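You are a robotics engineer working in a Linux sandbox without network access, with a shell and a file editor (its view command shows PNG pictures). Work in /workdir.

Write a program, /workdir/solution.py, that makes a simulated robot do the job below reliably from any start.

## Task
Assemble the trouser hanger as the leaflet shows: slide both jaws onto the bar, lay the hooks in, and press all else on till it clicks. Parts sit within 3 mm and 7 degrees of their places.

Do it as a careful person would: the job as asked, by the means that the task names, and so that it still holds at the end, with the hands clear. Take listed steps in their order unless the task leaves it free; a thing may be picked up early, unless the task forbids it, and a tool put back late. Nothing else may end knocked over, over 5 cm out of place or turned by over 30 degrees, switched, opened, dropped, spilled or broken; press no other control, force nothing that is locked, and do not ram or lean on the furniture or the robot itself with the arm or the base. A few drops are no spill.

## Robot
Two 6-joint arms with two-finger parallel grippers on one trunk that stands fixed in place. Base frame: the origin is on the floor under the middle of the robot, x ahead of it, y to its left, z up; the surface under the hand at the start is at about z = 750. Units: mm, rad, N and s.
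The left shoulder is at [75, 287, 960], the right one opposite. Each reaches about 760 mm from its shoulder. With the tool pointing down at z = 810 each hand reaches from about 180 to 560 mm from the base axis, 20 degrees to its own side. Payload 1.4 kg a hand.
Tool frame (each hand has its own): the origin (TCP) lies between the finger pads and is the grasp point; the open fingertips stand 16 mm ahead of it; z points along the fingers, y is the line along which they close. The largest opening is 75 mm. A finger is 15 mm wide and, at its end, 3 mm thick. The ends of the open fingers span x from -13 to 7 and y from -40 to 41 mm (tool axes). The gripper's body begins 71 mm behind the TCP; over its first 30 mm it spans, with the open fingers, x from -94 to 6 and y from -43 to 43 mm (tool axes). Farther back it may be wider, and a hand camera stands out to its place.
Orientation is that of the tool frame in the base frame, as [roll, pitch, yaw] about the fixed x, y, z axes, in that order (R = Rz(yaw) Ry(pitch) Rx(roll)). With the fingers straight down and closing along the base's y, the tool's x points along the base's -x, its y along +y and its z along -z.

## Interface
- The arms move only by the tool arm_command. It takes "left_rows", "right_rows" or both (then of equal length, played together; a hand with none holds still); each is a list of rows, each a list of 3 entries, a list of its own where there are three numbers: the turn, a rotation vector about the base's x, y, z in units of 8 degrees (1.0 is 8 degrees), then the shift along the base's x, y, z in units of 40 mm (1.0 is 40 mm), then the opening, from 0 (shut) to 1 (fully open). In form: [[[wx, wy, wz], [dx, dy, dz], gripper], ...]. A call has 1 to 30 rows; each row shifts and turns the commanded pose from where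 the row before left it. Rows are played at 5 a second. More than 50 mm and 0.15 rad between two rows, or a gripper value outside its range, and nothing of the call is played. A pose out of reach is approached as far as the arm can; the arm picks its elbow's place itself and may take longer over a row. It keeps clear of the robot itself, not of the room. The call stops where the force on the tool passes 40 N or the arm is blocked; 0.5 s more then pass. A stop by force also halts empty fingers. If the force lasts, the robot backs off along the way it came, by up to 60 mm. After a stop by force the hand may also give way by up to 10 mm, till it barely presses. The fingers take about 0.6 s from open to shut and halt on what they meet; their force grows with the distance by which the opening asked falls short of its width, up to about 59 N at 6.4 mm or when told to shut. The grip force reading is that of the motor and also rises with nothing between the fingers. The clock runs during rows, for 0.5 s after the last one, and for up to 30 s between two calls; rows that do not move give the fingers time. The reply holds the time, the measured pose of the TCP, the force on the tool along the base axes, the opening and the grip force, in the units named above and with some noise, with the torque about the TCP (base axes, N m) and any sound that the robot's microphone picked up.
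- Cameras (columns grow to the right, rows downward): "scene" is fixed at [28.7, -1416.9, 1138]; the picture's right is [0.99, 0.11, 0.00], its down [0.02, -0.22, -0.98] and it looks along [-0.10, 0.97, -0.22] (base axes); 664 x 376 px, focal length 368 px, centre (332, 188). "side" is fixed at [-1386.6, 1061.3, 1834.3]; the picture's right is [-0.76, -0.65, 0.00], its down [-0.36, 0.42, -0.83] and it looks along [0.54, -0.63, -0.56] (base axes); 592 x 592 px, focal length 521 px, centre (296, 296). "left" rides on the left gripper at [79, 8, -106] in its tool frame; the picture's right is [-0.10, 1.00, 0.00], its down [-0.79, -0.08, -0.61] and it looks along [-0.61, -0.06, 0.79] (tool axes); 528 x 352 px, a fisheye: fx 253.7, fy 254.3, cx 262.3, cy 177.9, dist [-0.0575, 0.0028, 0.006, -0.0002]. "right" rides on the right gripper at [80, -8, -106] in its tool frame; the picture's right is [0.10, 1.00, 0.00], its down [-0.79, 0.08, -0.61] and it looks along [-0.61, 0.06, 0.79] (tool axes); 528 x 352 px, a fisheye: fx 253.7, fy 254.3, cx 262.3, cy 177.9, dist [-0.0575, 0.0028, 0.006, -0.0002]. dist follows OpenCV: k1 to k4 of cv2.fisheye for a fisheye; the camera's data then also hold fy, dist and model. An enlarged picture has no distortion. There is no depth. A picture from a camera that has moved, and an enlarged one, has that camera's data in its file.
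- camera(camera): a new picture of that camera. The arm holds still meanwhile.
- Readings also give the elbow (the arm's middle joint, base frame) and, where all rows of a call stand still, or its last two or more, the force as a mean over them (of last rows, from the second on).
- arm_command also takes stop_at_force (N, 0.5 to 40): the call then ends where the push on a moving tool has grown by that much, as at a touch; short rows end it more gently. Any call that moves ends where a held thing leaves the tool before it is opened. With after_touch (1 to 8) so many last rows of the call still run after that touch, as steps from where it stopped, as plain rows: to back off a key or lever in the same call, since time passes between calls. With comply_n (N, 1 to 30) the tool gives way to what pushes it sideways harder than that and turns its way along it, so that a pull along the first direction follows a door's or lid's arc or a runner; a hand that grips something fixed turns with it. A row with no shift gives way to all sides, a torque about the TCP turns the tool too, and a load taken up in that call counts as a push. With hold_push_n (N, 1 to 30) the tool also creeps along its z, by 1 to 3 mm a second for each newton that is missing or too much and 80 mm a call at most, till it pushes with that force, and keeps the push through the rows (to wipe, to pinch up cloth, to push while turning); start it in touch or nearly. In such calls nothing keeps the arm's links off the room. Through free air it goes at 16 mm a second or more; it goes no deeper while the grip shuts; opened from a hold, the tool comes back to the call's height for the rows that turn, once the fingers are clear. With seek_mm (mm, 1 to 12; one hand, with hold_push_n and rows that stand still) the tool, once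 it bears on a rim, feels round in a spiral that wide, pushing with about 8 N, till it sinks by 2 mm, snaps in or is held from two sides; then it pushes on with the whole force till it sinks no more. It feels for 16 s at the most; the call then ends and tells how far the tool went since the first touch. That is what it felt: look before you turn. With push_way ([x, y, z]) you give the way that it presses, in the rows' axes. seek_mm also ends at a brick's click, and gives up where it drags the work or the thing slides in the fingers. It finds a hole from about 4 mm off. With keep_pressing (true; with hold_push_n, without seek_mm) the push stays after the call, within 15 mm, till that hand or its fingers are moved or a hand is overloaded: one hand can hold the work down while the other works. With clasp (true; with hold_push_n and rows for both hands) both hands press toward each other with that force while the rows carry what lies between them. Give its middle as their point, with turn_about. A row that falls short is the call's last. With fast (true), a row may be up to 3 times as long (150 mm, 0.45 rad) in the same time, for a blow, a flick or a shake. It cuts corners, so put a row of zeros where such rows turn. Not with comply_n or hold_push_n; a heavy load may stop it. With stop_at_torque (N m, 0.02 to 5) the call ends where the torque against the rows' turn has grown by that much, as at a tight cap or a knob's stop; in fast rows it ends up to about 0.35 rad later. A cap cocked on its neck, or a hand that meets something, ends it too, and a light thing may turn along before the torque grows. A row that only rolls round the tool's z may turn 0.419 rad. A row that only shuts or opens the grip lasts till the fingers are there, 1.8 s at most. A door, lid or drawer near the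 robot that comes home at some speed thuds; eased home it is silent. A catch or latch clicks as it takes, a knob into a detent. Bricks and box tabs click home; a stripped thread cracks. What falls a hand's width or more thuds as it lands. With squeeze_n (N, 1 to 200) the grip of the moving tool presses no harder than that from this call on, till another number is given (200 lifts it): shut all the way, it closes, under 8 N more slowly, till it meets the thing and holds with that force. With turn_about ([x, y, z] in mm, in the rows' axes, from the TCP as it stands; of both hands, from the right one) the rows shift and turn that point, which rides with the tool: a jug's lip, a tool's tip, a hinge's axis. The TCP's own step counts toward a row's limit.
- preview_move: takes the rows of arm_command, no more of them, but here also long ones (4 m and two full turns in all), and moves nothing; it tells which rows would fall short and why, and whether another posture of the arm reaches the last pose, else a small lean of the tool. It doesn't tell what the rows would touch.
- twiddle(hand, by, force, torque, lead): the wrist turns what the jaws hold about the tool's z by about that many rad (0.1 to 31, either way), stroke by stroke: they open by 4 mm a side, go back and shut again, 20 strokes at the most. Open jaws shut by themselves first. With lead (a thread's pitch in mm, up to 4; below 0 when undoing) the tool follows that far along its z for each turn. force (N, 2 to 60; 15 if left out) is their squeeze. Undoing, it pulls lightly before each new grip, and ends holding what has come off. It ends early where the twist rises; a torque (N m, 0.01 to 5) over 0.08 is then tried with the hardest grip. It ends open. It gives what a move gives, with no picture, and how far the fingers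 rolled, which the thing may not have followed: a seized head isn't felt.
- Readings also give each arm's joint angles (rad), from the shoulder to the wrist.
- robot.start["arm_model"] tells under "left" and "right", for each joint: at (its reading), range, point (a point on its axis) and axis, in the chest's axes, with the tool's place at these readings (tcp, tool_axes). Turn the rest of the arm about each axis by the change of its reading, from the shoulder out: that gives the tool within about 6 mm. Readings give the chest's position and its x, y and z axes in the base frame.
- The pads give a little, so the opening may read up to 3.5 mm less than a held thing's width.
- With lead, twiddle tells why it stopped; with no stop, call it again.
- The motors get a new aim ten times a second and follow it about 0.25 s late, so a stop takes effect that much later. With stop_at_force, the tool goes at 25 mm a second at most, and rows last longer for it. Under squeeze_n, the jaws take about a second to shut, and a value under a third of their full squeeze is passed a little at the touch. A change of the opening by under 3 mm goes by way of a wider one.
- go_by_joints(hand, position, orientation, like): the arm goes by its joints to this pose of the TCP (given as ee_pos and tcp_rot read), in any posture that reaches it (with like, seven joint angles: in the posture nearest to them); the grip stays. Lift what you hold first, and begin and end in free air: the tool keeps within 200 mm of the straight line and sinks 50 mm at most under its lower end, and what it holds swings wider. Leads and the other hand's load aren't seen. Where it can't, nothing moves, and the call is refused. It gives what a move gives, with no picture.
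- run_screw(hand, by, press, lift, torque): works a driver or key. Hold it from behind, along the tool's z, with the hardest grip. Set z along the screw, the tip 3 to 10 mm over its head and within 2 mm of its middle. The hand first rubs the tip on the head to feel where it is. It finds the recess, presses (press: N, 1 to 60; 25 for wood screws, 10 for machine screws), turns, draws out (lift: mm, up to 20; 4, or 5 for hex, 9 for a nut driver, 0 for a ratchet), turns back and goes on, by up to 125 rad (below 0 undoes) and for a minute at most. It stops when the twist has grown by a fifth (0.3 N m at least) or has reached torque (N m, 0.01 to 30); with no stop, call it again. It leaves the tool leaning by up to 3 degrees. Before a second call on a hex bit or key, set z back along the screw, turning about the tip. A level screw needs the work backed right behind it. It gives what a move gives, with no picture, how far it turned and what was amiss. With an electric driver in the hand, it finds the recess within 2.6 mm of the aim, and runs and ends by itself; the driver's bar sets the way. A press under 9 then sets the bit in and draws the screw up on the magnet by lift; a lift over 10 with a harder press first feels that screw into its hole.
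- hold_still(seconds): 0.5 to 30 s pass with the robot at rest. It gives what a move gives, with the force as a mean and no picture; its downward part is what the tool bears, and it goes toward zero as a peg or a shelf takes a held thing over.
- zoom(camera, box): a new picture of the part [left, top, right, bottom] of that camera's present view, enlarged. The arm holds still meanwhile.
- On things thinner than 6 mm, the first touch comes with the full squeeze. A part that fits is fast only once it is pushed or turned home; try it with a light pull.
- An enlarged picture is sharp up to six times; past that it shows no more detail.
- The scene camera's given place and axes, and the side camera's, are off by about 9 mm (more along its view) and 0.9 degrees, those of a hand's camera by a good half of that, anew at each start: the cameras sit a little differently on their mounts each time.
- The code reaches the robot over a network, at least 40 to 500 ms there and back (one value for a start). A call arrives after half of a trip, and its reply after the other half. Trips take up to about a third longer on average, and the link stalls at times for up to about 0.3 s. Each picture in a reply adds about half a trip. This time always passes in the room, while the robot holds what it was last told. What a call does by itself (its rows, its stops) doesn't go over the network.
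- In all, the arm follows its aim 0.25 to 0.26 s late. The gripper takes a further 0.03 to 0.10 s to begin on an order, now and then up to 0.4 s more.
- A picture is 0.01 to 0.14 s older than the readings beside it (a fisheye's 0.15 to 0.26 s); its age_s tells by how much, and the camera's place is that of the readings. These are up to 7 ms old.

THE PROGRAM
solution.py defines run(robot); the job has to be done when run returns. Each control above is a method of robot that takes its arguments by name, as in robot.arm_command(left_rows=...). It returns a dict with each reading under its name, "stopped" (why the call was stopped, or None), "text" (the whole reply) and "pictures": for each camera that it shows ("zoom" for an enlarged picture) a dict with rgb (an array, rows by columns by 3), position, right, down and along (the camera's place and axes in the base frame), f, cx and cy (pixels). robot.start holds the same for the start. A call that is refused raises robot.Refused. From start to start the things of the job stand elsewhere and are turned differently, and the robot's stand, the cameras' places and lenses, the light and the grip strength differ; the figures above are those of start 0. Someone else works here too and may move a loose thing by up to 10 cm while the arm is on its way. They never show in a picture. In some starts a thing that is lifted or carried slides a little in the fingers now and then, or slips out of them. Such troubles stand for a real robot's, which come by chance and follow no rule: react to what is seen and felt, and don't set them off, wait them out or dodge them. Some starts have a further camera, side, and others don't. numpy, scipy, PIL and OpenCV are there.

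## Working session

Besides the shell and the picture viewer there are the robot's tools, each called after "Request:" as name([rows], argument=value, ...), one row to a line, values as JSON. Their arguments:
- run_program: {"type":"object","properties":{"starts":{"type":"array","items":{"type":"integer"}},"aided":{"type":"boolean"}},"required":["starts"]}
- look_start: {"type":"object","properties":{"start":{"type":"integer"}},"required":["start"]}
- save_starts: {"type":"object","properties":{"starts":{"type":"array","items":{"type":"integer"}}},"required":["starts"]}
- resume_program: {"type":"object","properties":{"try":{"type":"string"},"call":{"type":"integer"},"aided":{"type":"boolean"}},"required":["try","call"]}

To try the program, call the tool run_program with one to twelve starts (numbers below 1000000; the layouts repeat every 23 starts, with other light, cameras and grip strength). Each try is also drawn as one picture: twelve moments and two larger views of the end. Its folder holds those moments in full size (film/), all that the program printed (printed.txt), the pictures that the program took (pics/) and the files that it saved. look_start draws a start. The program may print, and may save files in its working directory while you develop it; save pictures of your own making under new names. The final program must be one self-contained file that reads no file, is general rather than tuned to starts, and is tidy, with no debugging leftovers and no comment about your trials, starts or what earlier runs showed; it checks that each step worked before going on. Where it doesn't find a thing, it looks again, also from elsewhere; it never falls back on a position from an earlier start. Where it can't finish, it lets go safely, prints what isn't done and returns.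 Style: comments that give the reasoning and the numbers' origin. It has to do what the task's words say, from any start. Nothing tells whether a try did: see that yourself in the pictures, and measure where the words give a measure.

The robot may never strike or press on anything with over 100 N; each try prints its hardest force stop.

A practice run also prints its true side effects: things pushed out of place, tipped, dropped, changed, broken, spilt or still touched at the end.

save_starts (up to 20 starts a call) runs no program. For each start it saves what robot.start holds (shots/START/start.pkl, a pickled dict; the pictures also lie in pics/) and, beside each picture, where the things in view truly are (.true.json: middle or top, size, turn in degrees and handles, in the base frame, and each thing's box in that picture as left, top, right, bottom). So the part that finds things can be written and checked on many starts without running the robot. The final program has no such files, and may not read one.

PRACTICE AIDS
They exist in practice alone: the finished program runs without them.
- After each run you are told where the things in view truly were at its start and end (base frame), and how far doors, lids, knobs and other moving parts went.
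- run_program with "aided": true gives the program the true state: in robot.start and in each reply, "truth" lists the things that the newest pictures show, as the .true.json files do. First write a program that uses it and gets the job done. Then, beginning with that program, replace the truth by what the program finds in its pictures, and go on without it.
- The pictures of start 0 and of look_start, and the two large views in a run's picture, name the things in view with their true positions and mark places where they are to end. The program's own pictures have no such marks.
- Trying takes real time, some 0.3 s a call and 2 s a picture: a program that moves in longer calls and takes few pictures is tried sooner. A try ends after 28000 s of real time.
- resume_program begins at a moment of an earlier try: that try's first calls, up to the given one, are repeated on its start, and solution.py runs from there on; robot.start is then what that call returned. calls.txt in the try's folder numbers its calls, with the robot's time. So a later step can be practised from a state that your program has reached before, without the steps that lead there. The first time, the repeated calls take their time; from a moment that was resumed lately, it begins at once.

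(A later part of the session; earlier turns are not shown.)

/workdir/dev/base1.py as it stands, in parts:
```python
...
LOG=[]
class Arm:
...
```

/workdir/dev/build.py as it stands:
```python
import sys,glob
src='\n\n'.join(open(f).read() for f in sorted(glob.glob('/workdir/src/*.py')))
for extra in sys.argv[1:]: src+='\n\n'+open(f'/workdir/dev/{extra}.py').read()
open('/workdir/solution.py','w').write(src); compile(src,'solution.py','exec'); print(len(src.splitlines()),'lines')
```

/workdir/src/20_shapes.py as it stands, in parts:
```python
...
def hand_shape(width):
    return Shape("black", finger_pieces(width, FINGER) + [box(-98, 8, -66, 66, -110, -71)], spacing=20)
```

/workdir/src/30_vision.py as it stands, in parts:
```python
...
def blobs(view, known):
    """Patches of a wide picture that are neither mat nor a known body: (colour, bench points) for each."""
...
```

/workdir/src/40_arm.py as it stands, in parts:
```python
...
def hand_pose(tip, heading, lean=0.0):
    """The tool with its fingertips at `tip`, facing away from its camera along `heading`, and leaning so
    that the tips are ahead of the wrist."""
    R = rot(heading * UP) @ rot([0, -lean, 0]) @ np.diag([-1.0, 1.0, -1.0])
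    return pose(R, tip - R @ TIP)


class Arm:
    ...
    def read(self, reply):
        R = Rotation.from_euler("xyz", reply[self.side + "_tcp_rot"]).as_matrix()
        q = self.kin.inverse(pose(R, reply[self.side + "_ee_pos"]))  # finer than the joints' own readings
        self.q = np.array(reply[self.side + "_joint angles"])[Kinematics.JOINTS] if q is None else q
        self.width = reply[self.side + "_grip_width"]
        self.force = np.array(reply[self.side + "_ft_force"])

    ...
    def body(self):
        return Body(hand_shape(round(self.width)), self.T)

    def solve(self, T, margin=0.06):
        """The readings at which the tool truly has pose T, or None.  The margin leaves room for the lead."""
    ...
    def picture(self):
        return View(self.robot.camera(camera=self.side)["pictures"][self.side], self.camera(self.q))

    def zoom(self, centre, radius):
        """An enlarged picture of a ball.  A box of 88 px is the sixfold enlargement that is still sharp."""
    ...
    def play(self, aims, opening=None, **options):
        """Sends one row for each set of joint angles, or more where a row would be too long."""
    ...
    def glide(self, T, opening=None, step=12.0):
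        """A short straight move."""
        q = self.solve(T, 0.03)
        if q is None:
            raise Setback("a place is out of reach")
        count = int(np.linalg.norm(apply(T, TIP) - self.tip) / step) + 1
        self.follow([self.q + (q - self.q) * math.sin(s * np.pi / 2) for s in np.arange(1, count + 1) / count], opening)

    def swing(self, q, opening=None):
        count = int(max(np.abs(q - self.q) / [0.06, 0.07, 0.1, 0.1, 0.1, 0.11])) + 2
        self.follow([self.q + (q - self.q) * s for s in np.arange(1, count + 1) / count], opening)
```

View /workdir/pics/v.png

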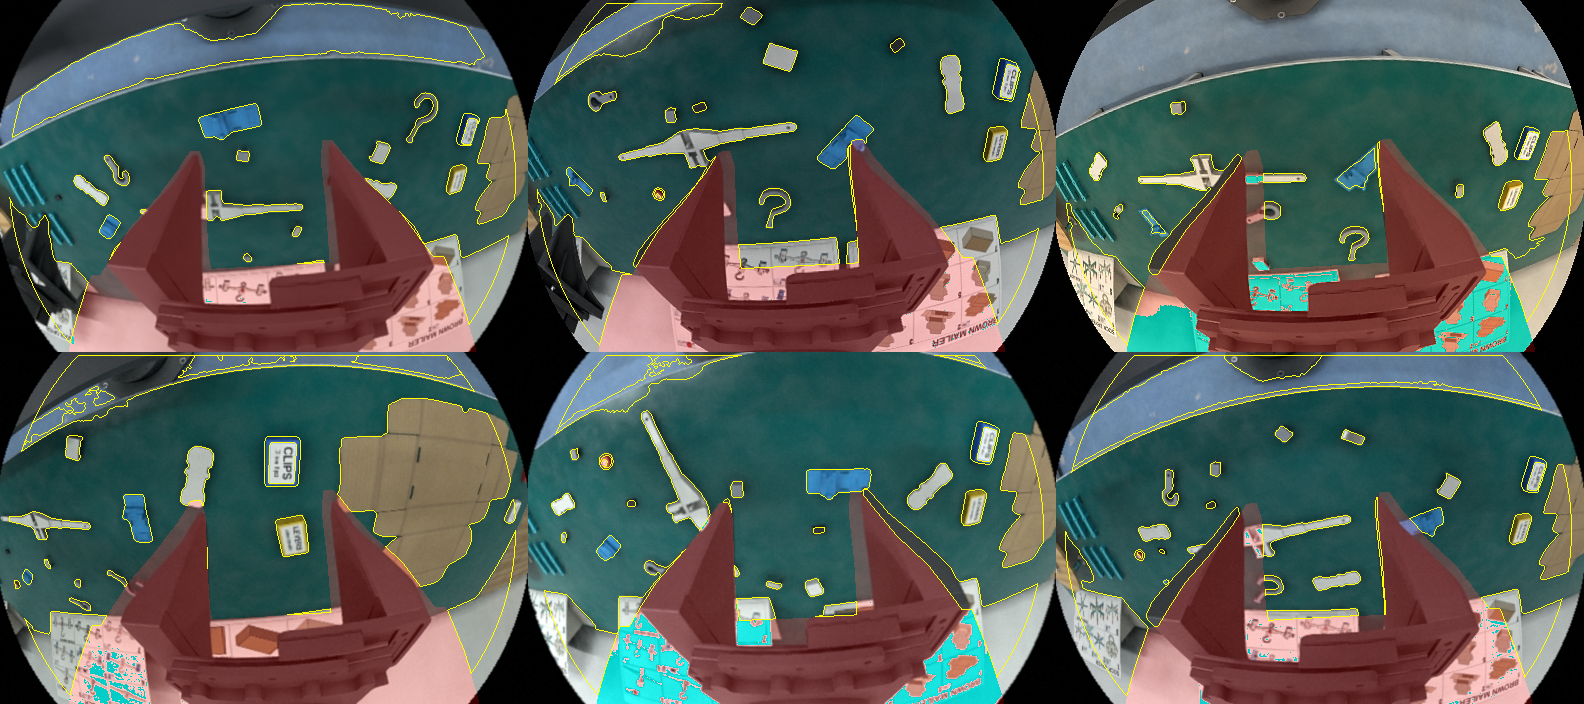

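```bash
cd /workdir; sed -i 's/box(-98, 8, -66, 66, -110, -71)/box(-98, 8, -64, 64, -85, -71)/' src/20_shapes.py
cat > dev/t_collect.py <<'E'
import pickle,time
np.set_printoptions(precision=1, suppress=True, linewidth=200)
POSES=[((330,320,920),0,0),((330,70,920),-20,0),((400,170,850),65,5),((520,40,880),-25,25),((600,240,880),-10,30),((470,370,880),-50,20)]
def run(robot):
    t0=time.time(); LOG=[]
    A={s:Arm(robot,s) for s in('left','right')}
    park=lambda a:a.swing(a.solve(hand_pose(np.array([250,a.sign*400,930]),a.sign*0.5)))
    try:
        for a in A.values(): park(a)
        for a in A.values():
            for n,(p,h,l) in enumerate(POSES):
                q=a.solve(hand_pose(np.array(p)*[1,a.sign,1],np.radians(h)*a.sign,np.radians(l)))
                if q is None: print('no ik',p); continue
                a.swing(q,75); LOG.append(dict(what='move',side=a.side,goal=q,q=a.q))
                v=a.picture(); LOG.append(dict(what='wide',side=a.side,q=a.q,n=n))
                if n<3: a.zoom(a.tip,48); LOG.append(dict(what='fingers',side=a.side,q=a.q,w=a.width))
                for c,P in blobs(v,[a.body()]):
                    (x,y),r=cv2.minEnclosingCircle(P[:,:2].astype(np.float32)); C=np.array([x,y,758]); area=cv2.contourArea(P[:,:2].astype(np.float32))
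                    if 80<area<9000 and r<(190 if area>2500 else 70) and np.linalg.norm(C-v.eye)<1.6*(v.eye[2]-750) and np.linalg.norm(C-v.eye)<430:
                        a.zoom(C,r+15); LOG.append(dict(what='blob',side=a.side,q=a.q,colour=c,P=P))
            park(a)
        a=A['left']
        pts=np.array([t['centre'][:2] for t in robot.start['truth'] if 'centre' in t]); rad=np.array([max(t.get('size',[5,5])[:2])/2 for t in robot.start['truth'] if 'centre' in t])
        spot=max([(x,y) for x in range(340,460,20) for y in range(100,400,20)],key=lambda c:(np.linalg.norm(pts-c,axis=1)-rad).min())
        T=hand_pose(np.array([*spot,830]),0)
        r=robot.go_by_joints(hand='left',position=T[:3,3].tolist(),orientation=Rotation.from_matrix(T[:3,:3]).as_euler('xyz').tolist()); a.read(r); a.aim=T
        print('gbj',(a.q-a.solve(T))*1000)
        for z in (860,795):
            T=hand_pose(np.array([*spot,z]),0); a.glide(T,0); print('glide',(a.q-a.solve(T))*1000,a.force)
        q0=a.q.copy()
        for d in range(30,420,20):
            try: a.play([q0+[0,d/1000,0,0,0,0]])
            except Setback as e: print(e); break
            LOG.append(dict(what='press',aim=q0+[0,d/1000,0,0,0,0],q=a.q,tip=a.tip,f=a.force))
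            if abs(a.force[2])>28: break
        a.play([q0]*3)
    finally:
        pickle.dump(dict(log=LOG,start=robot.start),open('data.pkl','wb')); print('real',time.time()-t0)
E
python3 dev/build.py t_collect; df -h /workdir | tail -1
```

```text
772 lines
/dev/vda        252G  2.0G   80G   3% /
```

Request:
run_program(starts=[0,1,2,3,4,5,6,7,8,9,10,11], aided=true)

```text
start 0: the program ran to its end; ended at 111 s after 110 calls; force stops 0; side effects: none; picture: runs/011_start0/film.png
truly, at the start (base frame, mm): white hanger frame middle [492.0, -20.0, 759.0], turned 85.0 degrees; large grey hook middle [349.0, 369.0, 755.0], turned 65.0 degrees; small grey hook middle [382.0, -195.0, 756.0], turned 105.0 degrees; blue hanger jaw middle [330.0, 40.0, 761.0], turned -174.0 degrees; blue hanger jaw middle [537.0, -311.0, 761.0], turned 38.0 degrees; white neck cover middle [412.0, 288.0, 757.0], turned -19.0 degrees; red size button middle [635.0, -211.0, 755.0], turned 176.0 degrees; black grip pad middle [462.0, 201.0, 754.0], turned 168.0 degrees; white hanger lever middle [496.0, 295.0, 754.0], turned 161.0 degrees; wide steel spring middle [572.0, 129.0, 760.0], turned -24.0 degrees; grey end stop middle [389.0, 51.0, 757.0], turned 164.0 degrees; black grip pad middle [430.0, -435.0, 754.0], turned 99.0 degrees; white hanger lever middle [419.0, -296.0, 754.0], turned 130.0 degrees; wide steel spring middle [621.0, -113.0, 760.0], turned 156.0 degrees; grey end stop middle [659.0, 16.0, 757.0], turned -68.0 degrees; teal dryer arm middle [375.0, -509.0, 758.0], turned 2.0 degrees
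truly, at the end (base frame, mm): white hanger frame middle [492.0, -20.0, 759.0], turned 85.0 degrees; large grey hook middle [349.0, 369.0, 755.0], turned 65.0 degrees; small grey hook middle [382.0, -195.0, 756.0], turned 105.0 degrees; blue hanger jaw middle [330.0, 40.0, 761.0], turned -174.0 degrees; blue hanger jaw middle [537.0, -311.0, 761.0], turned 38.0 degrees; white neck cover middle [412.0, 288.0, 757.0], turned -19.0 degrees; red size button middle [635.0, -211.0, 755.0], turned 176.0 degrees; black grip pad middle [462.0, 201.0, 754.0], turned 168.0 degrees; white hanger lever middle [496.0, 295.0, 754.0], turned 161.0 degrees; wide steel spring middle [572.0, 129.0, 760.0], turned -24.0 degrees; grey end stop middle [389.0, 51.0, 757.0], turned 164.0 degrees; black grip pad middle [430.0, -435.0, 754.0], turned 99.0 degrees; white hanger lever middle [419.0, -296.0, 754.0], turned 130.0 degrees; wide steel spring middle [621.0, -113.0, 760.0], turned 156.0 degrees; grey end stop middle [659.0, 16.0, 757.0], turned -68.0 degrees; teal dryer arm middle [375.0, -509.0, 758.0], turned 2.0 degrees
gbj [  1.6 -12.2  20.   21.  -11.9 -25.1]
glide [ 1.7 -5.3  6.8 -0.  -2.1  5.3] [-1.5  0.8 -1. ]
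glide [ 2.5  4.  -5.7 -3.2 -2.3 -8.1] [ 1.8  0.  -0.1]
real 281.6844675540924

start 1: the program ran to its end; ended at 111 s after 130 calls; force stops 0; side effects: none; picture: runs/011_start1/film.png
truly, at the start (base frame, mm): white hanger frame middle [507.0, -60.0, 759.0], turned -90.0 degrees; large grey hook middle [615.0, 114.0, 755.0], turned 91.0 degrees; small grey hook middle [375.0, -466.0, 756.0], turned -21.0 degrees; blue hanger jaw middle [418.0, 231.0, 761.0], turned 158.0 degrees; blue hanger jaw middle [367.0, -110.0, 761.0], turned 140.0 degrees; white neck cover middle [727.0, 243.0, 757.0], turned -141.0 degrees; red size button middle [441.0, -98.0, 755.0], turned -138.0 degrees; black grip pad middle [497.0, 283.0, 754.0], turned 135.0 degrees; white hanger lever middle [387.0, 55.0, 754.0], turned 171.0 degrees; wide steel spring middle [544.0, 214.0, 760.0], turned -141.0 degrees; grey end stop middle [393.0, -225.0, 757.0], turned -108.0 degrees; black grip pad middle [686.0, -275.0, 754.0], turned 75.0 degrees; white hanger lever middle [598.0, -414.0, 754.0], turned -157.0 degrees; wide steel spring middle [673.0, -171.0, 760.0], turned -130.0 degrees; grey end stop middle [634.0, -107.0, 757.0], turned 58.0 degrees; blue packet middle [425.0, 465.0, 758.0], turned -6.0 degrees
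truly, at the end (base frame, mm): white hanger frame middle [507.0, -60.0, 759.0], turned -90.0 degrees; large grey hook middle [615.0, 114.0, 755.0], turned 91.0 degrees; small grey hook middle [375.0, -466.0, 756.0], turned -21.0 degrees; blue hanger jaw middle [418.0, 231.0, 761.0], turned 158.0 degrees; blue hanger jaw middle [367.0, -110.0, 761.0], turned 140.0 degrees; white neck cover middle [727.0, 243.0, 757.0], turned -141.0 degrees; red size button middle [441.0, -98.0, 755.0], turned -138.0 degrees; black grip pad middle [497.0, 283.0, 754.0], turned 135.0 degrees; white hanger lever middle [387.0, 55.0, 754.0], turned 171.0 degrees; wide steel spring middle [544.0, 214.0, 760.0], turned -141.0 degrees; grey end stop middle [393.0, -225.0, 757.0], turned -108.0 degrees; white hanger lever middle [598.0, -414.0, 754.0], turned -157.0 degrees; wide steel spring middle [673.0, -171.0, 760.0], turned -130.0 degrees; grey end stop middle [634.0, -107.0, 757.0], turned 58.0 degrees; blue packet middle [425.0, 465.0, 758.0], turned -6.0 degrees; yellow packet middle [555.0, 475.0, 758.0], turned 6.0 degrees
truly, parts that move: brown mailer right inner wall turns from 90 (shut) to 0 (open) degrees: 0 at the start, 0 to 0 on the way, 0 at the end
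gbj [ -1.4 -12.2  27.7  30.9  -5.4  26.4]
glide [ 1.1 -1.4 -0.3 -6.9 -3.2 -2.5] [ 0.9 -0.8  1.3]
glide [ 1.2 -0.4  3.1 -4.  -3.9 -2.4] [-4.5 -0.7 -0.5]
real 295.78974318504333

start 2: the program ran to its end; ended at 92 s after 115 calls; force stops 0; side effects: none; picture: runs/011_start2/film.png
truly, at the start (base frame, mm): white hanger frame middle [407.0, -60.0, 759.0], turned -90.0 degrees; large grey hook middle [559.0, 40.0, 755.0], turned 69.0 degrees; small grey hook middle [275.0, -199.0, 756.0], turned -6.0 degrees; blue hanger jaw middle [436.0, 174.0, 761.0], turned 47.0 degrees; blue hanger jaw middle [433.0, -432.0, 761.0], turned 116.0 degrees; white neck cover middle [292.0, 101.0, 757.0], turned 62.0 degrees; red size button middle [495.0, -180.0, 755.0], turned -161.0 degrees; black grip pad middle [288.0, 251.0, 754.0], turned 130.0 degrees; white hanger lever middle [343.0, 345.0, 754.0], turned 105.0 degrees; wide steel spring middle [563.0, 205.0, 760.0], turned -123.0 degrees; grey end stop middle [342.0, -71.0, 757.0], turned -106.0 degrees; black grip pad middle [341.0, -23.0, 754.0], turned 96.0 degrees; white hanger lever middle [549.0, -89.0, 754.0], turned -178.0 degrees; wide steel spring middle [477.0, -342.0, 760.0], turned -27.0 degrees; grey end stop middle [233.0, 77.0, 757.0], turned 131.0 degrees; blue packet middle [325.0, 465.0, 758.0], turned -6.0 degrees
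truly, at the end (base frame, mm): white hanger frame middle [407.0, -60.0, 759.0], turned -90.0 degrees; large grey hook middle [559.0, 40.0, 755.0], turned 69.0 degrees; small grey hook middle [275.0, -199.0, 756.0], turned -6.0 degrees; blue hanger jaw middle [436.0, 174.0, 761.0], turned 47.0 degrees; blue hanger jaw middle [433.0, -432.0, 761.0], turned 116.0 degrees; white neck cover middle [292.0, 101.0, 757.0], turned 62.0 degrees; red size button middle [495.0, -180.0, 755.0], turned -161.0 degrees; black grip pad middle [288.0, 251.0, 754.0], turned 130.0 degrees; white hanger lever middle [343.0, 345.0, 754.0], turned 105.0 degrees; wide steel spring middle [563.0, 205.0, 760.0], turned -123.0 degrees; grey end stop middle [342.0, -71.0, 757.0], turned -106.0 degrees; black grip pad middle [341.0, -23.0, 754.0], turned 96.0 degrees; white hanger lever middle [549.0, -89.0, 754.0], turned -178.0 degrees; wide steel spring middle [477.0, -342.0, 760.0], turned -27.0 degrees; grey end stop middle [233.0, 77.0, 757.0], turned 131.0 degrees; yellow packet middle [455.0, 475.0, 758.0], turned 6.0 degrees
gbj [  5.5  -9.8  25.   12.9  -5.1 -16. ]
glide [ 2.   0.1 -3.   4.9  0.6  0.5] [1.5 0.2 0. ]
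glide [ 1.6  0.7 -4.3  1.6  0.6 -0. ] [ 2.6 -1.1 -0.1]
real 281.00403594970703

start 3: the program ran to its end; ended at 143 s after 127 calls; force stops 0; side effects: none; picture: runs/011_start3/film.png
truly, at the start (base frame, mm): white hanger frame middle [461.0, -73.0, 759.0], turned -96.0 degrees; large grey hook middle [597.0, -232.0, 755.0], turned -175.0 degrees; small grey hook middle [331.0, -376.0, 756.0], turned -161.0 degrees; blue hanger jaw middle [313.0, 29.0, 761.0], turned -45.0 degrees; blue hanger jaw middle [515.0, -482.0, 761.0], turned 82.0 degrees; white neck cover middle [510.0, 192.0, 757.0], turned 130.0 degrees; red size button middle [576.0, -357.0, 755.0], turned 93.0 degrees; black grip pad middle [343.0, 197.0, 754.0], turned 79.0 degrees; white hanger lever middle [337.0, 352.0, 754.0], turned -48.0 degrees; wide steel spring middle [623.0, 17.0, 760.0], turned -178.0 degrees; grey end stop middle [630.0, 239.0, 757.0], turned 7.0 degrees; black grip pad middle [573.0, 21.0, 754.0], turned -10.0 degrees; white hanger lever middle [343.0, -155.0, 754.0], turned 104.0 degrees; wide steel spring middle [560.0, -45.0, 760.0], turned 8.0 degrees; teal dryer arm middle [375.0, -559.0, 758.0], turned 2.0 degrees; teal dryer arm middle [535.0, -559.0, 758.0], turned 178.0 degrees
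truly, at the end (base frame, mm): white hanger frame middle [461.0, -73.0, 759.0], turned -96.0 degrees; large grey hook middle [597.0, -232.0, 755.0], turned -175.0 degrees; small grey hook middle [331.0, -376.0, 756.0], turned -161.0 degrees; blue hanger jaw middle [313.0, 29.0, 761.0], turned -45.0 degrees; blue hanger jaw middle [515.0, -482.0, 761.0], turned 82.0 degrees; white neck cover middle [510.0, 192.0, 757.0], turned 130.0 degrees; red size button middle [576.0, -357.0, 755.0], turned 93.0 degrees; black grip pad middle [343.0, 197.0, 754.0], turned 79.0 degrees; white hanger lever middle [337.0, 352.0, 754.0], turned -48.0 degrees; wide steel spring middle [623.0, 17.0, 760.0], turned -178.0 degrees; grey end stop middle [630.0, 239.0, 757.0], turned 7.0 degrees; black grip pad middle [573.0, 21.0, 754.0], turned -10.0 degrees; white hanger lever middle [343.0, -155.0, 754.0], turned 104.0 degrees; wide steel spring middle [560.0, -45.0, 760.0], turned 8.0 degrees; grey end stop middle [595.0, -122.0, 757.0], turned -127.0 degrees; blue packet middle [375.0, 465.0, 758.0], turned -6.0 degrees
truly, parts that move: brown mailer right inner wall turns from 90 (shut) to 0 (open) degrees: 0 at the start, 0 to 0 on the way, 0 at the end
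gbj [  9.1 -13.2  28.1   3.7  -6.1 -13.5]
glide [ 0.3  3.7  3.2 -7.1 -1.6 -0.1] [ 2.3  0.1 -0.3]
glide [-1.3 -3.7 -1.7  3.1 -3.4  0.3] [-2.2  0.1  0.8]
real 336.42659997940063

start 4: the program ran to its end; ended at 106 s after 102 calls; force stops 0; side effects: none; picture: runs/011_start4/film.png
truly, at the start (base frame, mm): white hanger frame middle [446.0, -69.0, 759.0], turned 86.0 degrees; large grey hook middle [647.0, 171.0, 755.0], turned 86.0 degrees; small grey hook middle [543.0, 8.0, 756.0], turned -157.0 degrees; blue hanger jaw middle [464.0, 185.0, 761.0], turned -138.0 degrees; blue hanger jaw middle [573.0, -275.0, 761.0], turned -76.0 degrees; white neck cover middle [707.0, -37.0, 757.0], turned -169.0 degrees; red size button middle [680.0, -141.0, 755.0], turned -32.0 degrees; black grip pad middle [569.0, 301.0, 754.0], turned -12.0 degrees; white hanger lever middle [429.0, 430.0, 754.0], turned -54.0 degrees; wide steel spring middle [515.0, 363.0, 760.0], turned 16.0 degrees; grey end stop middle [324.0, -76.0, 757.0], turned 170.0 degrees; black grip pad middle [549.0, -411.0, 754.0], turned -151.0 degrees; white hanger lever middle [401.0, -363.0, 754.0], turned -153.0 degrees; wide steel spring middle [514.0, -357.0, 760.0], turned 112.0 degrees; grey end stop middle [541.0, -116.0, 757.0], turned -59.0 degrees; teal dryer arm middle [425.0, -509.0, 758.0], turned 2.0 degrees
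truly, at the end (base frame, mm): white hanger frame middle [446.0, -69.0, 759.0], turned 86.0 degrees; large grey hook middle [647.0, 171.0, 755.0], turned 86.0 degrees; small grey hook middle [543.0, 8.0, 756.0], turned -157.0 degrees; blue hanger jaw middle [464.0, 185.0, 761.0], turned -138.0 degrees; blue hanger jaw middle [573.0, -275.0, 761.0], turned -76.0 degrees; white neck cover middle [707.0, -37.0, 757.0], turned -169.0 degrees; red size button middle [680.0, -141.0, 755.0], turned -32.0 degrees; black grip pad middle [569.0, 301.0, 754.0], turned -12.0 degrees; white hanger lever middle [429.0, 430.0, 754.0], turned -54.0 degrees; wide steel spring middle [515.0, 363.0, 760.0], turned 16.0 degrees; grey end stop middle [324.0, -76.0, 757.0], turned 170.0 degrees; white hanger lever middle [401.0, -363.0, 754.0], turned -153.0 degrees; wide steel spring middle [514.0, -357.0, 760.0], turned 112.0 degrees; grey end stop middle [541.0, -116.0, 757.0], turned -59.0 degrees; blue packet middle [425.0, 515.0, 758.0], turned -6.0 degrees; teal dryer arm middle [425.0, -509.0, 758.0], turned 2.0 degrees
truly, parts that move: brown mailer right inner wall turns from 90 (shut) to 0 (open) degrees: 0 at the start, 0 to 0 on the way, 0 at the end; brown mailer right front ear turns from 90 (shut) to 0 (open) degrees: -0 at the start, -0 to -0 on the way, -0 at the end
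gbj [ 1.9 -6.4 -0.6 31.  -1.8  8.5]
glide [ 1.5 -7.9  2.5 -1.6 -3.6 -5.1] [-2.1 -0.6  0.6]
glide [ 1.4  0.9  4.  -3.  -3.6  5. ] [-0.4  0.7 -1. ]
real 254.9067461490631

start 5: the program ran to its end; ended at 90 s after 117 calls; force stops 0; side effects: none; picture: runs/011_start5/film.png
truly, at the start (base frame, mm): white hanger frame middle [507.0, -66.0, 759.0], turned -88.0 degrees; large grey hook middle [706.0, -46.0, 755.0], turned -156.0 degrees; small grey hook middle [586.0, -58.0, 756.0], turned -4.0 degrees; blue hanger jaw middle [543.0, 238.0, 761.0], turned 67.0 degrees; blue hanger jaw middle [420.0, -68.0, 761.0], turned 11.0 degrees; white neck cover middle [650.0, 151.0, 757.0], turned -92.0 degrees; red size button middle [363.0, -228.0, 755.0], turned -7.0 degrees; black grip pad middle [400.0, 398.0, 754.0], turned 148.0 degrees; white hanger lever middle [370.0, 322.0, 754.0], turned 118.0 degrees; wide steel spring middle [384.0, 37.0, 760.0], turned -48.0 degrees; grey end stop middle [324.0, -15.0, 757.0], turned 27.0 degrees; black grip pad middle [660.0, -287.0, 754.0], turned 34.0 degrees; white hanger lever middle [445.0, -354.0, 754.0], turned 117.0 degrees; wide steel spring middle [611.0, -260.0, 760.0], turned -135.0 degrees; grey end stop middle [601.0, -446.0, 757.0], turned -129.0 degrees; blue packet middle [425.0, 465.0, 758.0], turned -6.0 degrees
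truly, at the end (base frame, mm): white hanger frame middle [507.0, -66.0, 759.0], turned -88.0 degrees; large grey hook middle [706.0, -46.0, 755.0], turned -156.0 degrees; small grey hook middle [586.0, -58.0, 756.0], turned -4.0 degrees; blue hanger jaw middle [543.0, 238.0, 761.0], turned 67.0 degrees; blue hanger jaw middle [420.0, -68.0, 761.0], turned 11.0 degrees; white neck cover middle [650.0, 151.0, 757.0], turned -92.0 degrees; red size button middle [363.0, -228.0, 755.0], turned -7.0 degrees; black grip pad middle [400.0, 398.0, 754.0], turned 148.0 degrees; white hanger lever middle [370.0, 322.0, 754.0], turned 118.0 degrees; wide steel spring middle [384.0, 37.0, 760.0], turned -48.0 degrees; grey end stop middle [324.0, -15.0, 757.0], turned 27.0 degrees; white hanger lever middle [445.0, -354.0, 754.0], turned 117.0 degrees; wide steel spring middle [611.0, -260.0, 760.0], turned -135.0 degrees; grey end stop middle [601.0, -446.0, 757.0], turned -129.0 degrees; teal dryer arm middle [425.0, -559.0, 758.0], turned 2.0 degrees; blue packet middle [425.0, 465.0, 758.0], turned -6.0 degrees
truly, parts that move: brown mailer right inner wall turns from 90 (shut) to 0 (open) degrees: 0 at the start, 0 to 0 on the way, 0 at the end; brown mailer right front ear turns from 90 (shut) to 0 (open) degrees: -0 at the start, -0 to -0 on the way, -0 at the end
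gbj [  0.7 -14.4  20.7  15.3  -8.  -29. ]
glide [ 3.5 -6.3 -1.3  5.1 -0.7  5.1] [-0.4  0.1 -0.4]
glide [ 1.6  0.9  0.  -4.2 -2.5 -2. ] [-1.8  0.   0.8]
real 275.31394505500793

start 6: the program ran to its end; ended at 89 s after 119 calls; force stops 0; side effects: none; picture: runs/011_start6/film.png
truly, at the start (base frame, mm): white hanger frame middle [468.0, -112.0, 759.0], turned 93.0 degrees; large grey hook middle [567.0, 133.0, 755.0], turned -73.0 degrees; small grey hook middle [317.0, -43.0, 756.0], turned 175.0 degrees; blue hanger jaw middle [354.0, 427.0, 761.0], turned -174.0 degrees; blue hanger jaw middle [363.0, -406.0, 761.0], turned 112.0 degrees; white neck cover middle [388.0, 26.0, 757.0], turned 137.0 degrees; red size button middle [615.0, -274.0, 755.0], turned 110.0 degrees; black grip pad middle [335.0, 44.0, 754.0], turned 82.0 degrees; white hanger lever middle [542.0, 254.0, 754.0], turned 157.0 degrees; wide steel spring middle [616.0, 356.0, 760.0], turned -15.0 degrees; grey end stop middle [400.0, -154.0, 757.0], turned -42.0 degrees; black grip pad middle [575.0, -76.0, 754.0], turned -70.0 degrees; white hanger lever middle [576.0, -195.0, 754.0], turned 64.0 degrees; wide steel spring middle [396.0, -73.0, 760.0], turned -149.0 degrees; grey end stop middle [433.0, -333.0, 757.0], turned -138.0 degrees; teal dryer arm middle [375.0, -509.0, 758.0], turned 2.0 degrees
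truly, at the end (base frame, mm): white hanger frame middle [468.0, -112.0, 759.0], turned 93.0 degrees; large grey hook middle [567.0, 133.0, 755.0], turned -73.0 degrees; small grey hook middle [317.0, -43.0, 756.0], turned 175.0 degrees; blue hanger jaw middle [354.0, 427.0, 761.0], turned -174.0 degrees; blue hanger jaw middle [363.0, -406.0, 761.0], turned 112.0 degrees; white neck cover middle [388.0, 26.0, 757.0], turned 137.0 degrees; red size button middle [615.0, -274.0, 755.0], turned 110.0 degrees; black grip pad middle [335.0, 44.0, 754.0], turned 82.0 degrees; white hanger lever middle [542.0, 254.0, 754.0], turned 157.0 degrees; wide steel spring middle [616.0, 356.0, 760.0], turned -15.0 degrees; grey end stop middle [400.0, -154.0, 757.0], turned -42.0 degrees; black grip pad middle [575.0, -76.0, 754.0], turned -70.0 degrees; white hanger lever middle [576.0, -195.0, 754.0], turned 64.0 degrees; wide steel spring middle [396.0, -73.0, 760.0], turned -149.0 degrees; grey end stop middle [433.0, -333.0, 757.0], turned -138.0 degrees; teal dryer arm middle [375.0, -509.0, 758.0], turned 2.0 degrees
gbj [  1.1 -16.   20.8  17.   -3.1 -26.5]
glide [ 0.7 -9.9  3.3  2.9 -2.8 -2.9] [-2.1 -0.5  0.1]
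glide [ 0.4  1.4  0.3 -2.6 -3.5 -3.2] [-2.2 -0.3  1.3]
real 269.49405455589294

start 7: the program crashed; ended at 0 s after 1 calls; force stops 0; side effects: none; picture: runs/011_start7/film.png
truly, at the start (base frame, mm): white hanger frame middle [449.0, -50.0, 759.0], turned -93.0 degrees; large grey hook middle [593.0, 80.0, 755.0], turned 69.0 degrees; small grey hook middle [653.0, -166.0, 756.0], turned 4.0 degrees; blue hanger jaw middle [564.0, -49.0, 761.0], turned 129.0 degrees; blue hanger jaw middle [414.0, -326.0, 761.0], turned 1.0 degrees; white neck cover middle [367.0, 170.0, 757.0], turned -96.0 degrees; red size button middle [319.0, -164.0, 755.0], turned -97.0 degrees; white hanger lever middle [565.0, 229.0, 754.0], turned 15.0 degrees; wide steel spring middle [400.0, 258.0, 760.0], turned 78.0 degrees; grey end stop middle [598.0, 313.0, 757.0], turned -134.0 degrees; black grip pad middle [578.0, -153.0, 754.0], turned -77.0 degrees; white hanger lever middle [528.0, -445.0, 754.0], turned -69.0 degrees; wide steel spring middle [549.0, -262.0, 760.0], turned -19.0 degrees; grey end stop middle [303.0, -45.0, 757.0], turned 140.0 degrees; blue packet middle [375.0, 465.0, 758.0], turned -6.0 degrees; brown mailer right inner wall middle [410.0, 581.0, 751.0], turned to 0.0 degrees (shut 90.0, open 0.0)
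truly, at the end (base frame, mm): white hanger frame middle [449.0, -50.0, 759.0], turned -93.0 degrees; large grey hook middle [593.0, 80.0, 755.0], turned 69.0 degrees; small grey hook middle [653.0, -166.0, 756.0], turned 4.0 degrees; blue hanger jaw middle [564.0, -49.0, 761.0], turned 129.0 degrees; blue hanger jaw middle [414.0, -326.0, 761.0], turned 1.0 degrees; white neck cover middle [367.0, 170.0, 757.0], turned -96.0 degrees; red size button middle [319.0, -164.0, 755.0], turned -97.0 degrees; white hanger lever middle [565.0, 229.0, 754.0], turned 15.0 degrees; wide steel spring middle [400.0, 258.0, 760.0], turned 78.0 degrees; grey end stop middle [598.0, 313.0, 757.0], turned -134.0 degrees; black grip pad middle [578.0, -153.0, 754.0], turned -77.0 degrees; white hanger lever middle [528.0, -445.0, 754.0], turned -69.0 degrees; wide steel spring middle [549.0, -262.0, 760.0], turned -19.0 degrees; grey end stop middle [303.0, -45.0, 757.0], turned 140.0 degrees; blue packet middle [375.0, 465.0, 758.0], turned -6.0 degrees; brown mailer right inner wall middle [410.0, 581.0, 751.0], turned to 0.0 degrees (shut 90.0, open 0.0)
truly, parts that move: brown mailer right inner wall turns from 90 (shut) to 0 (open) degrees: 0 at the start, 0 to 0 on the way, 0 at the end
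real 0.0364689826965332
Traceback (most recent call last):
  File "solution.py", line 743, in run
    for a in A.values(): park(a)
                         ~~~~^^^
  File "solution.py", line 741, in <lambda>
    park=lambda a:a.swing(a.solve(hand_pose(np.array([250,a.sign*400,930]),a.sign*0.5)))
                  ~~~~~~~^^^^^^^^^^^^^^^^^^^^^^^^^^^^^^^^^^^^^^^^^^^^^^^^^^^^^^^^^^^^^^^
  File "solution.py", line 732, in swing
    self.follow([self.q + (q - self.q) * s for s in np.arange(1, count + 1) / count], opening)
    ~~~~~~~~~~~^^^^^^^^^^^^^^^^^^^^^^^^^^^^^^^^^^^^^^^^^^^^^^^^^^^^^^^^^^^^^^^^^^^^^^^^^^^^^^^
  File "solution.py", line 720, in follow
    self.play(aims + [aims[-1]] * 2 + [last], opening)
    ~~~~~~~~~^^^^^^^^^^^^^^^^^^^^^^^^^^^^^^^^^^^^^^^^^
  File "solution.py", line 704, in play
    reply = self.robot.arm_command(**{self.side + "_rows": rows[first:first + 30]}, **options)
Refused: 1.0013333333333332 is not a number from 0 to 1

start 8: the program ran to its end; ended at 91 s after 134 calls; force stops 0; side effects: none; picture: runs/011_start8/film.png
truly, at the start (base frame, mm): white hanger frame middle [457.0, -60.0, 759.0], turned -90.0 degrees; large grey hook middle [612.0, 39.0, 755.0], turned 87.0 degrees; small grey hook middle [629.0, -69.0, 756.0], turned 90.0 degrees; blue hanger jaw middle [484.0, 223.0, 761.0], turned -158.0 degrees; blue hanger jaw middle [340.0, -277.0, 761.0], turned 148.0 degrees; white neck cover middle [376.0, 293.0, 757.0], turned 35.0 degrees; red size button middle [536.0, -96.0, 755.0], turned -100.0 degrees; black grip pad middle [312.0, -59.0, 754.0], turned 136.0 degrees; white hanger lever middle [363.0, 53.0, 754.0], turned -161.0 degrees; wide steel spring middle [594.0, 186.0, 760.0],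 turned 80.0 degrees; grey end stop middle [496.0, 138.0, 757.0], turned 164.0 degrees; black grip pad middle [563.0, -56.0, 754.0], turned 164.0 degrees; white hanger lever middle [551.0, -245.0, 754.0], turned 3.0 degrees; wide steel spring middle [633.0, -266.0, 760.0], turned 159.0 degrees; grey end stop middle [547.0, -150.0, 757.0], turned 69.0 degrees; teal dryer arm middle [375.0, -559.0, 758.0], turned 2.0 degrees
truly, at the end (base frame, mm): white hanger frame middle [457.0, -60.0, 759.0], turned -90.0 degrees; large grey hook middle [612.0, 39.0, 755.0], turned 87.0 degrees; small grey hook middle [629.0, -69.0, 756.0], turned 90.0 degrees; blue hanger jaw middle [484.0, 223.0, 761.0], turned -158.0 degrees; blue hanger jaw middle [340.0, -277.0, 761.0], turned 148.0 degrees; white neck cover middle [376.0, 293.0, 757.0], turned 35.0 degrees; red size button middle [536.0, -96.0, 755.0], turned -100.0 degrees; black grip pad middle [312.0, -59.0, 754.0], turned 136.0 degrees; white hanger lever middle [363.0, 53.0, 754.0], turned -161.0 degrees; wide steel spring middle [594.0, 186.0, 760.0], turned 80.0 degrees; grey end stop middle [496.0, 138.0, 757.0], turned 164.0 degrees; black grip pad middle [563.0, -56.0, 754.0], turned 164.0 degrees; white hanger lever middle [551.0, -245.0, 754.0], turned 3.0 degrees; wide steel spring middle [633.0, -266.0, 760.0], turned 159.0 degrees; grey end stop middle [547.0, -150.0, 757.0], turned 69.0 degrees; blue packet middle [375.0, 465.0, 758.0], turned -6.0 degrees
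gbj [  1.8 -12.8  27.6   5.3  -5.4  24.4]
glide [ 2.8  4.6 -9.4  7.  -1.2 -5.8] [1.1 0.3 0.5]
glide [ 3.1  1.8 -6.2 -2.6 -0.7  3.5] [-0.1  0.4  0.3]
real 284.1130540370941

start 9: the program crashed; ended at 0 s after 1 calls; force stops 0; side effects: none; picture: runs/011_start9/film.png
truly, at the start (base frame, mm): white hanger frame middle [358.0, -45.0, 759.0], turned -103.0 degrees; large grey hook middle [537.0, 132.0, 755.0], turned -50.0 degrees; small grey hook middle [616.0, -88.0, 756.0], turned 147.0 degrees; blue hanger jaw middle [389.0, 228.0, 761.0], turned 79.0 degrees; blue hanger jaw middle [518.0, -284.0, 761.0], turned 30.0 degrees; white neck cover middle [237.0, 159.0, 757.0], turned 151.0 degrees; red size button middle [550.0, -410.0, 755.0], turned 44.0 degrees; black grip pad middle [601.0, 285.0, 754.0], turned 151.0 degrees; white hanger lever middle [334.0, 346.0, 754.0], turned 67.0 degrees; wide steel spring middle [531.0, 278.0, 760.0], turned 168.0 degrees; grey end stop middle [462.0, 295.0, 757.0], turned 37.0 degrees; black grip pad middle [413.0, -298.0, 754.0], turned 91.0 degrees; white hanger lever middle [312.0, -357.0, 754.0], turned 170.0 degrees; wide steel spring middle [457.0, -83.0, 760.0], turned -13.0 degrees; grey end stop middle [533.0, -28.0, 757.0], turned 60.0 degrees; blue packet middle [325.0, 465.0, 758.0], turned -6.0 degrees
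truly, at the end (base frame, mm): white hanger frame middle [358.0, -45.0, 759.0], turned -103.0 degrees; large grey hook middle [537.0, 132.0, 755.0], turned -50.0 degrees; small grey hook middle [616.0, -88.0, 756.0], turned 147.0 degrees; blue hanger jaw middle [389.0, 228.0, 761.0], turned 79.0 degrees; blue hanger jaw middle [518.0, -284.0, 761.0], turned 30.0 degrees; white neck cover middle [237.0, 159.0, 757.0], turned 151.0 degrees; red size button middle [550.0, -410.0, 755.0], turned 44.0 degrees; black grip pad middle [601.0, 285.0, 754.0], turned 151.0 degrees; white hanger lever middle [334.0, 346.0, 754.0], turned 67.0 degrees; wide steel spring middle [531.0, 278.0, 760.0], turned 168.0 degrees; grey end stop middle [462.0, 295.0, 757.0], turned 37.0 degrees; black grip pad middle [413.0, -298.0, 754.0], turned 91.0 degrees; white hanger lever middle [312.0, -357.0, 754.0], turned 170.0 degrees; wide steel spring middle [457.0, -83.0, 760.0], turned -13.0 degrees; grey end stop middle [533.0, -28.0, 757.0], turned 60.0 degrees; blue packet middle [325.0, 465.0, 758.0], turned -6.0 degrees
real 0.03048539161682129
Traceback (most recent call last):
  File "solution.py", line 743, in run
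    for a in A.values(): park(a)
                         ~~~~^^^
  File "solution.py", line 741, in <lambda>
    park=lambda a:a.swing(a.solve(hand_pose(np.array([250,a.sign*400,930]),a.sign*0.5)))
                  ~~~~~~~^^^^^^^^^^^^^^^^^^^^^^^^^^^^^^^^^^^^^^^^^^^^^^^^^^^^^^^^^^^^^^^
  File "solution.py", line 732, in swing
    self.follow([self.q + (q - self.q) * s for s in np.arange(1, count + 1) / count], opening)
    ~~~~~~~~~~~^^^^^^^^^^^^^^^^^^^^^^^^^^^^^^^^^^^^^^^^^^^^^^^^^^^^^^^^^^^^^^^^^^^^^^^^^^^^^^^
  File "solution.py", line 720, in follow
    self.play(aims + [aims[-1]] * 2 + [last], opening)
    ~~~~~~~~~^^^^^^^^^^^^^^^^^^^^^^^^^^^^^^^^^^^^^^^^^
  File "solution.py", line 704, in play
    reply = self.robot.arm_command(**{self.side + "_rows": rows[first:first + 30]}, **options)
Refused: 1.0013333333333332 is not a number from 0 to 1

start 10: the program ran to its end; ended at 90 s after 114 calls; force stops 0; side effects: none; picture: runs/011_start10/film.png
truly, at the start (base frame, mm): white hanger frame middle [454.0, 22.0, 759.0], turned -169.0 degrees; large grey hook middle [609.0, 383.0, 755.0], turned 72.0 degrees; small grey hook middle [585.0, -100.0, 756.0], turned -11.0 degrees; blue hanger jaw middle [441.0, 257.0, 761.0], turned 177.0 degrees; blue hanger jaw middle [524.0, -223.0, 761.0], turned 25.0 degrees; white neck cover middle [667.0, 209.0, 757.0], turned 14.0 degrees; red size button middle [341.0, -106.0, 755.0], turned -31.0 degrees; black grip pad middle [525.0, 224.0, 754.0], turned -89.0 degrees; white hanger lever middle [459.0, 410.0, 754.0], turned -134.0 degrees; wide steel spring middle [634.0, 134.0, 760.0], turned -122.0 degrees; grey end stop middle [434.0, 111.0, 757.0], turned 84.0 degrees; black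 grip pad middle [429.0, -86.0, 754.0], turned 89.0 degrees; white hanger lever middle [391.0, -299.0, 754.0], turned -175.0 degrees; wide steel spring middle [470.0, -356.0, 760.0], turned 135.0 degrees; grey end stop middle [303.0, -176.0, 757.0], turned -102.0 degrees; blue packet middle [375.0, 515.0, 758.0], turned -6.0 degrees
truly, at the end (base frame, mm): white hanger frame middle [454.0, 22.0, 759.0], turned -169.0 degrees; large grey hook middle [609.0, 383.0, 755.0], turned 72.0 degrees; small grey hook middle [585.0, -100.0, 756.0], turned -11.0 degrees; blue hanger jaw middle [441.0, 257.0, 761.0], turned 177.0 degrees; blue hanger jaw middle [524.0, -223.0, 761.0], turned 25.0 degrees; white neck cover middle [667.0, 209.0, 757.0], turned 14.0 degrees; red size button middle [341.0, -106.0, 755.0], turned -31.0 degrees; black grip pad middle [525.0, 224.0, 754.0], turned -89.0 degrees; white hanger lever middle [459.0, 410.0, 754.0], turned -134.0 degrees; wide steel spring middle [634.0, 134.0, 760.0], turned -122.0 degrees; grey end stop middle [434.0, 111.0, 757.0], turned 84.0 degrees; black grip pad middle [429.0, -86.0, 754.0], turned 89.0 degrees; white hanger lever middle [391.0, -299.0, 754.0], turned -175.0 degrees; grey end stop middle [303.0, -176.0, 757.0], turned -102.0 degrees; blue packet middle [375.0, 515.0, 758.0], turned -6.0 degrees; teal dryer arm middle [375.0, -509.0, 758.0], turned 2.0 degrees
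gbj [-2.7 -8.6 20.9 38.8  1.3 27. ]
glide [-0.9 -6.4  1.3 -1.   0.8  0.7] [ 0.5 -0.3  1. ]
glide [ 2.   5.3  0.4 -5.9  1.6  1.4] [ 1.5  0.4 -1. ]
real 263.27677631378174

start 11: the program ran to its end; ended at 115 s after 113 calls; force stops 0; side effects: none; picture: runs/011_start11/film.png
truly, at the start (base frame, mm): white hanger frame middle [489.0, 33.0, 759.0], turned -82.0 degrees; large grey hook middle [625.0, 10.0, 755.0], turned 50.0 degrees; small grey hook middle [357.0, -107.0, 756.0], turned 67.0 degrees; blue hanger jaw middle [477.0, 318.0, 761.0], turned 20.0 degrees; blue hanger jaw middle [617.0, -235.0, 761.0], turned -173.0 degrees; white neck cover middle [401.0, 361.0, 757.0], turned -27.0 degrees; red size button middle [511.0, -303.0, 755.0], turned -8.0 degrees; black grip pad middle [404.0, -35.0, 754.0], turned -78.0 degrees; white hanger lever middle [603.0, 165.0, 754.0], turned 10.0 degrees; wide steel spring middle [314.0, 207.0, 760.0], turned 64.0 degrees; grey end stop middle [339.0, -2.0, 757.0], turned -110.0 degrees; black grip pad middle [502.0, -213.0, 754.0], turned -105.0 degrees; white hanger lever middle [449.0, -205.0, 754.0], turned 1.0 degrees; wide steel spring middle [654.0, -125.0, 760.0], turned -37.0 degrees; grey end stop middle [302.0, 114.0, 757.0], turned 128.0 degrees; teal dryer arm middle [375.0, -459.0, 758.0], turned 2.0 degrees
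truly, at the end (base frame, mm): white hanger frame middle [489.0, 33.0, 759.0], turned -82.0 degrees; large grey hook middle [625.0, 10.0, 755.0], turned 50.0 degrees; small grey hook middle [357.0, -107.0, 756.0], turned 67.0 degrees; blue hanger jaw middle [477.0, 318.0, 761.0], turned 20.0 degrees; blue hanger jaw middle [617.0, -235.0, 761.0], turned -173.0 degrees; white neck cover middle [401.0, 361.0, 757.0], turned -27.0 degrees; red size button middle [511.0, -303.0, 755.0], turned -8.0 degrees; black grip pad middle [404.0, -35.0, 754.0], turned -78.0 degrees; white hanger lever middle [603.0, 165.0, 754.0], turned 10.0 degrees; wide steel spring middle [314.0, 207.0, 760.0], turned 64.0 degrees; grey end stop middle [339.0, -2.0, 757.0], turned -110.0 degrees; black grip pad middle [502.0, -213.0, 754.0], turned -105.0 degrees; white hanger lever middle [449.0, -205.0, 754.0], turned 1.0 degrees; wide steel spring middle [654.0, -125.0, 760.0], turned -37.0 degrees; grey end stop middle [302.0, 114.0, 757.0], turned 128.0 degrees; teal dryer arm middle [375.0, -459.0, 758.0], turned 2.0 degrees
gbj [  0.6  -9.9  22.7  26.9  -8.2 -17. ]
glide [ 1.6 -5.2  2.9  2.3 -0.6 -0. ] [-1.  -0.3  0.4]
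glide [-0.4 -0.1 -3.8  2.8 -2.5 -0.8] [ 2.  -1.6  0.7]
real 286.44558930397034
```

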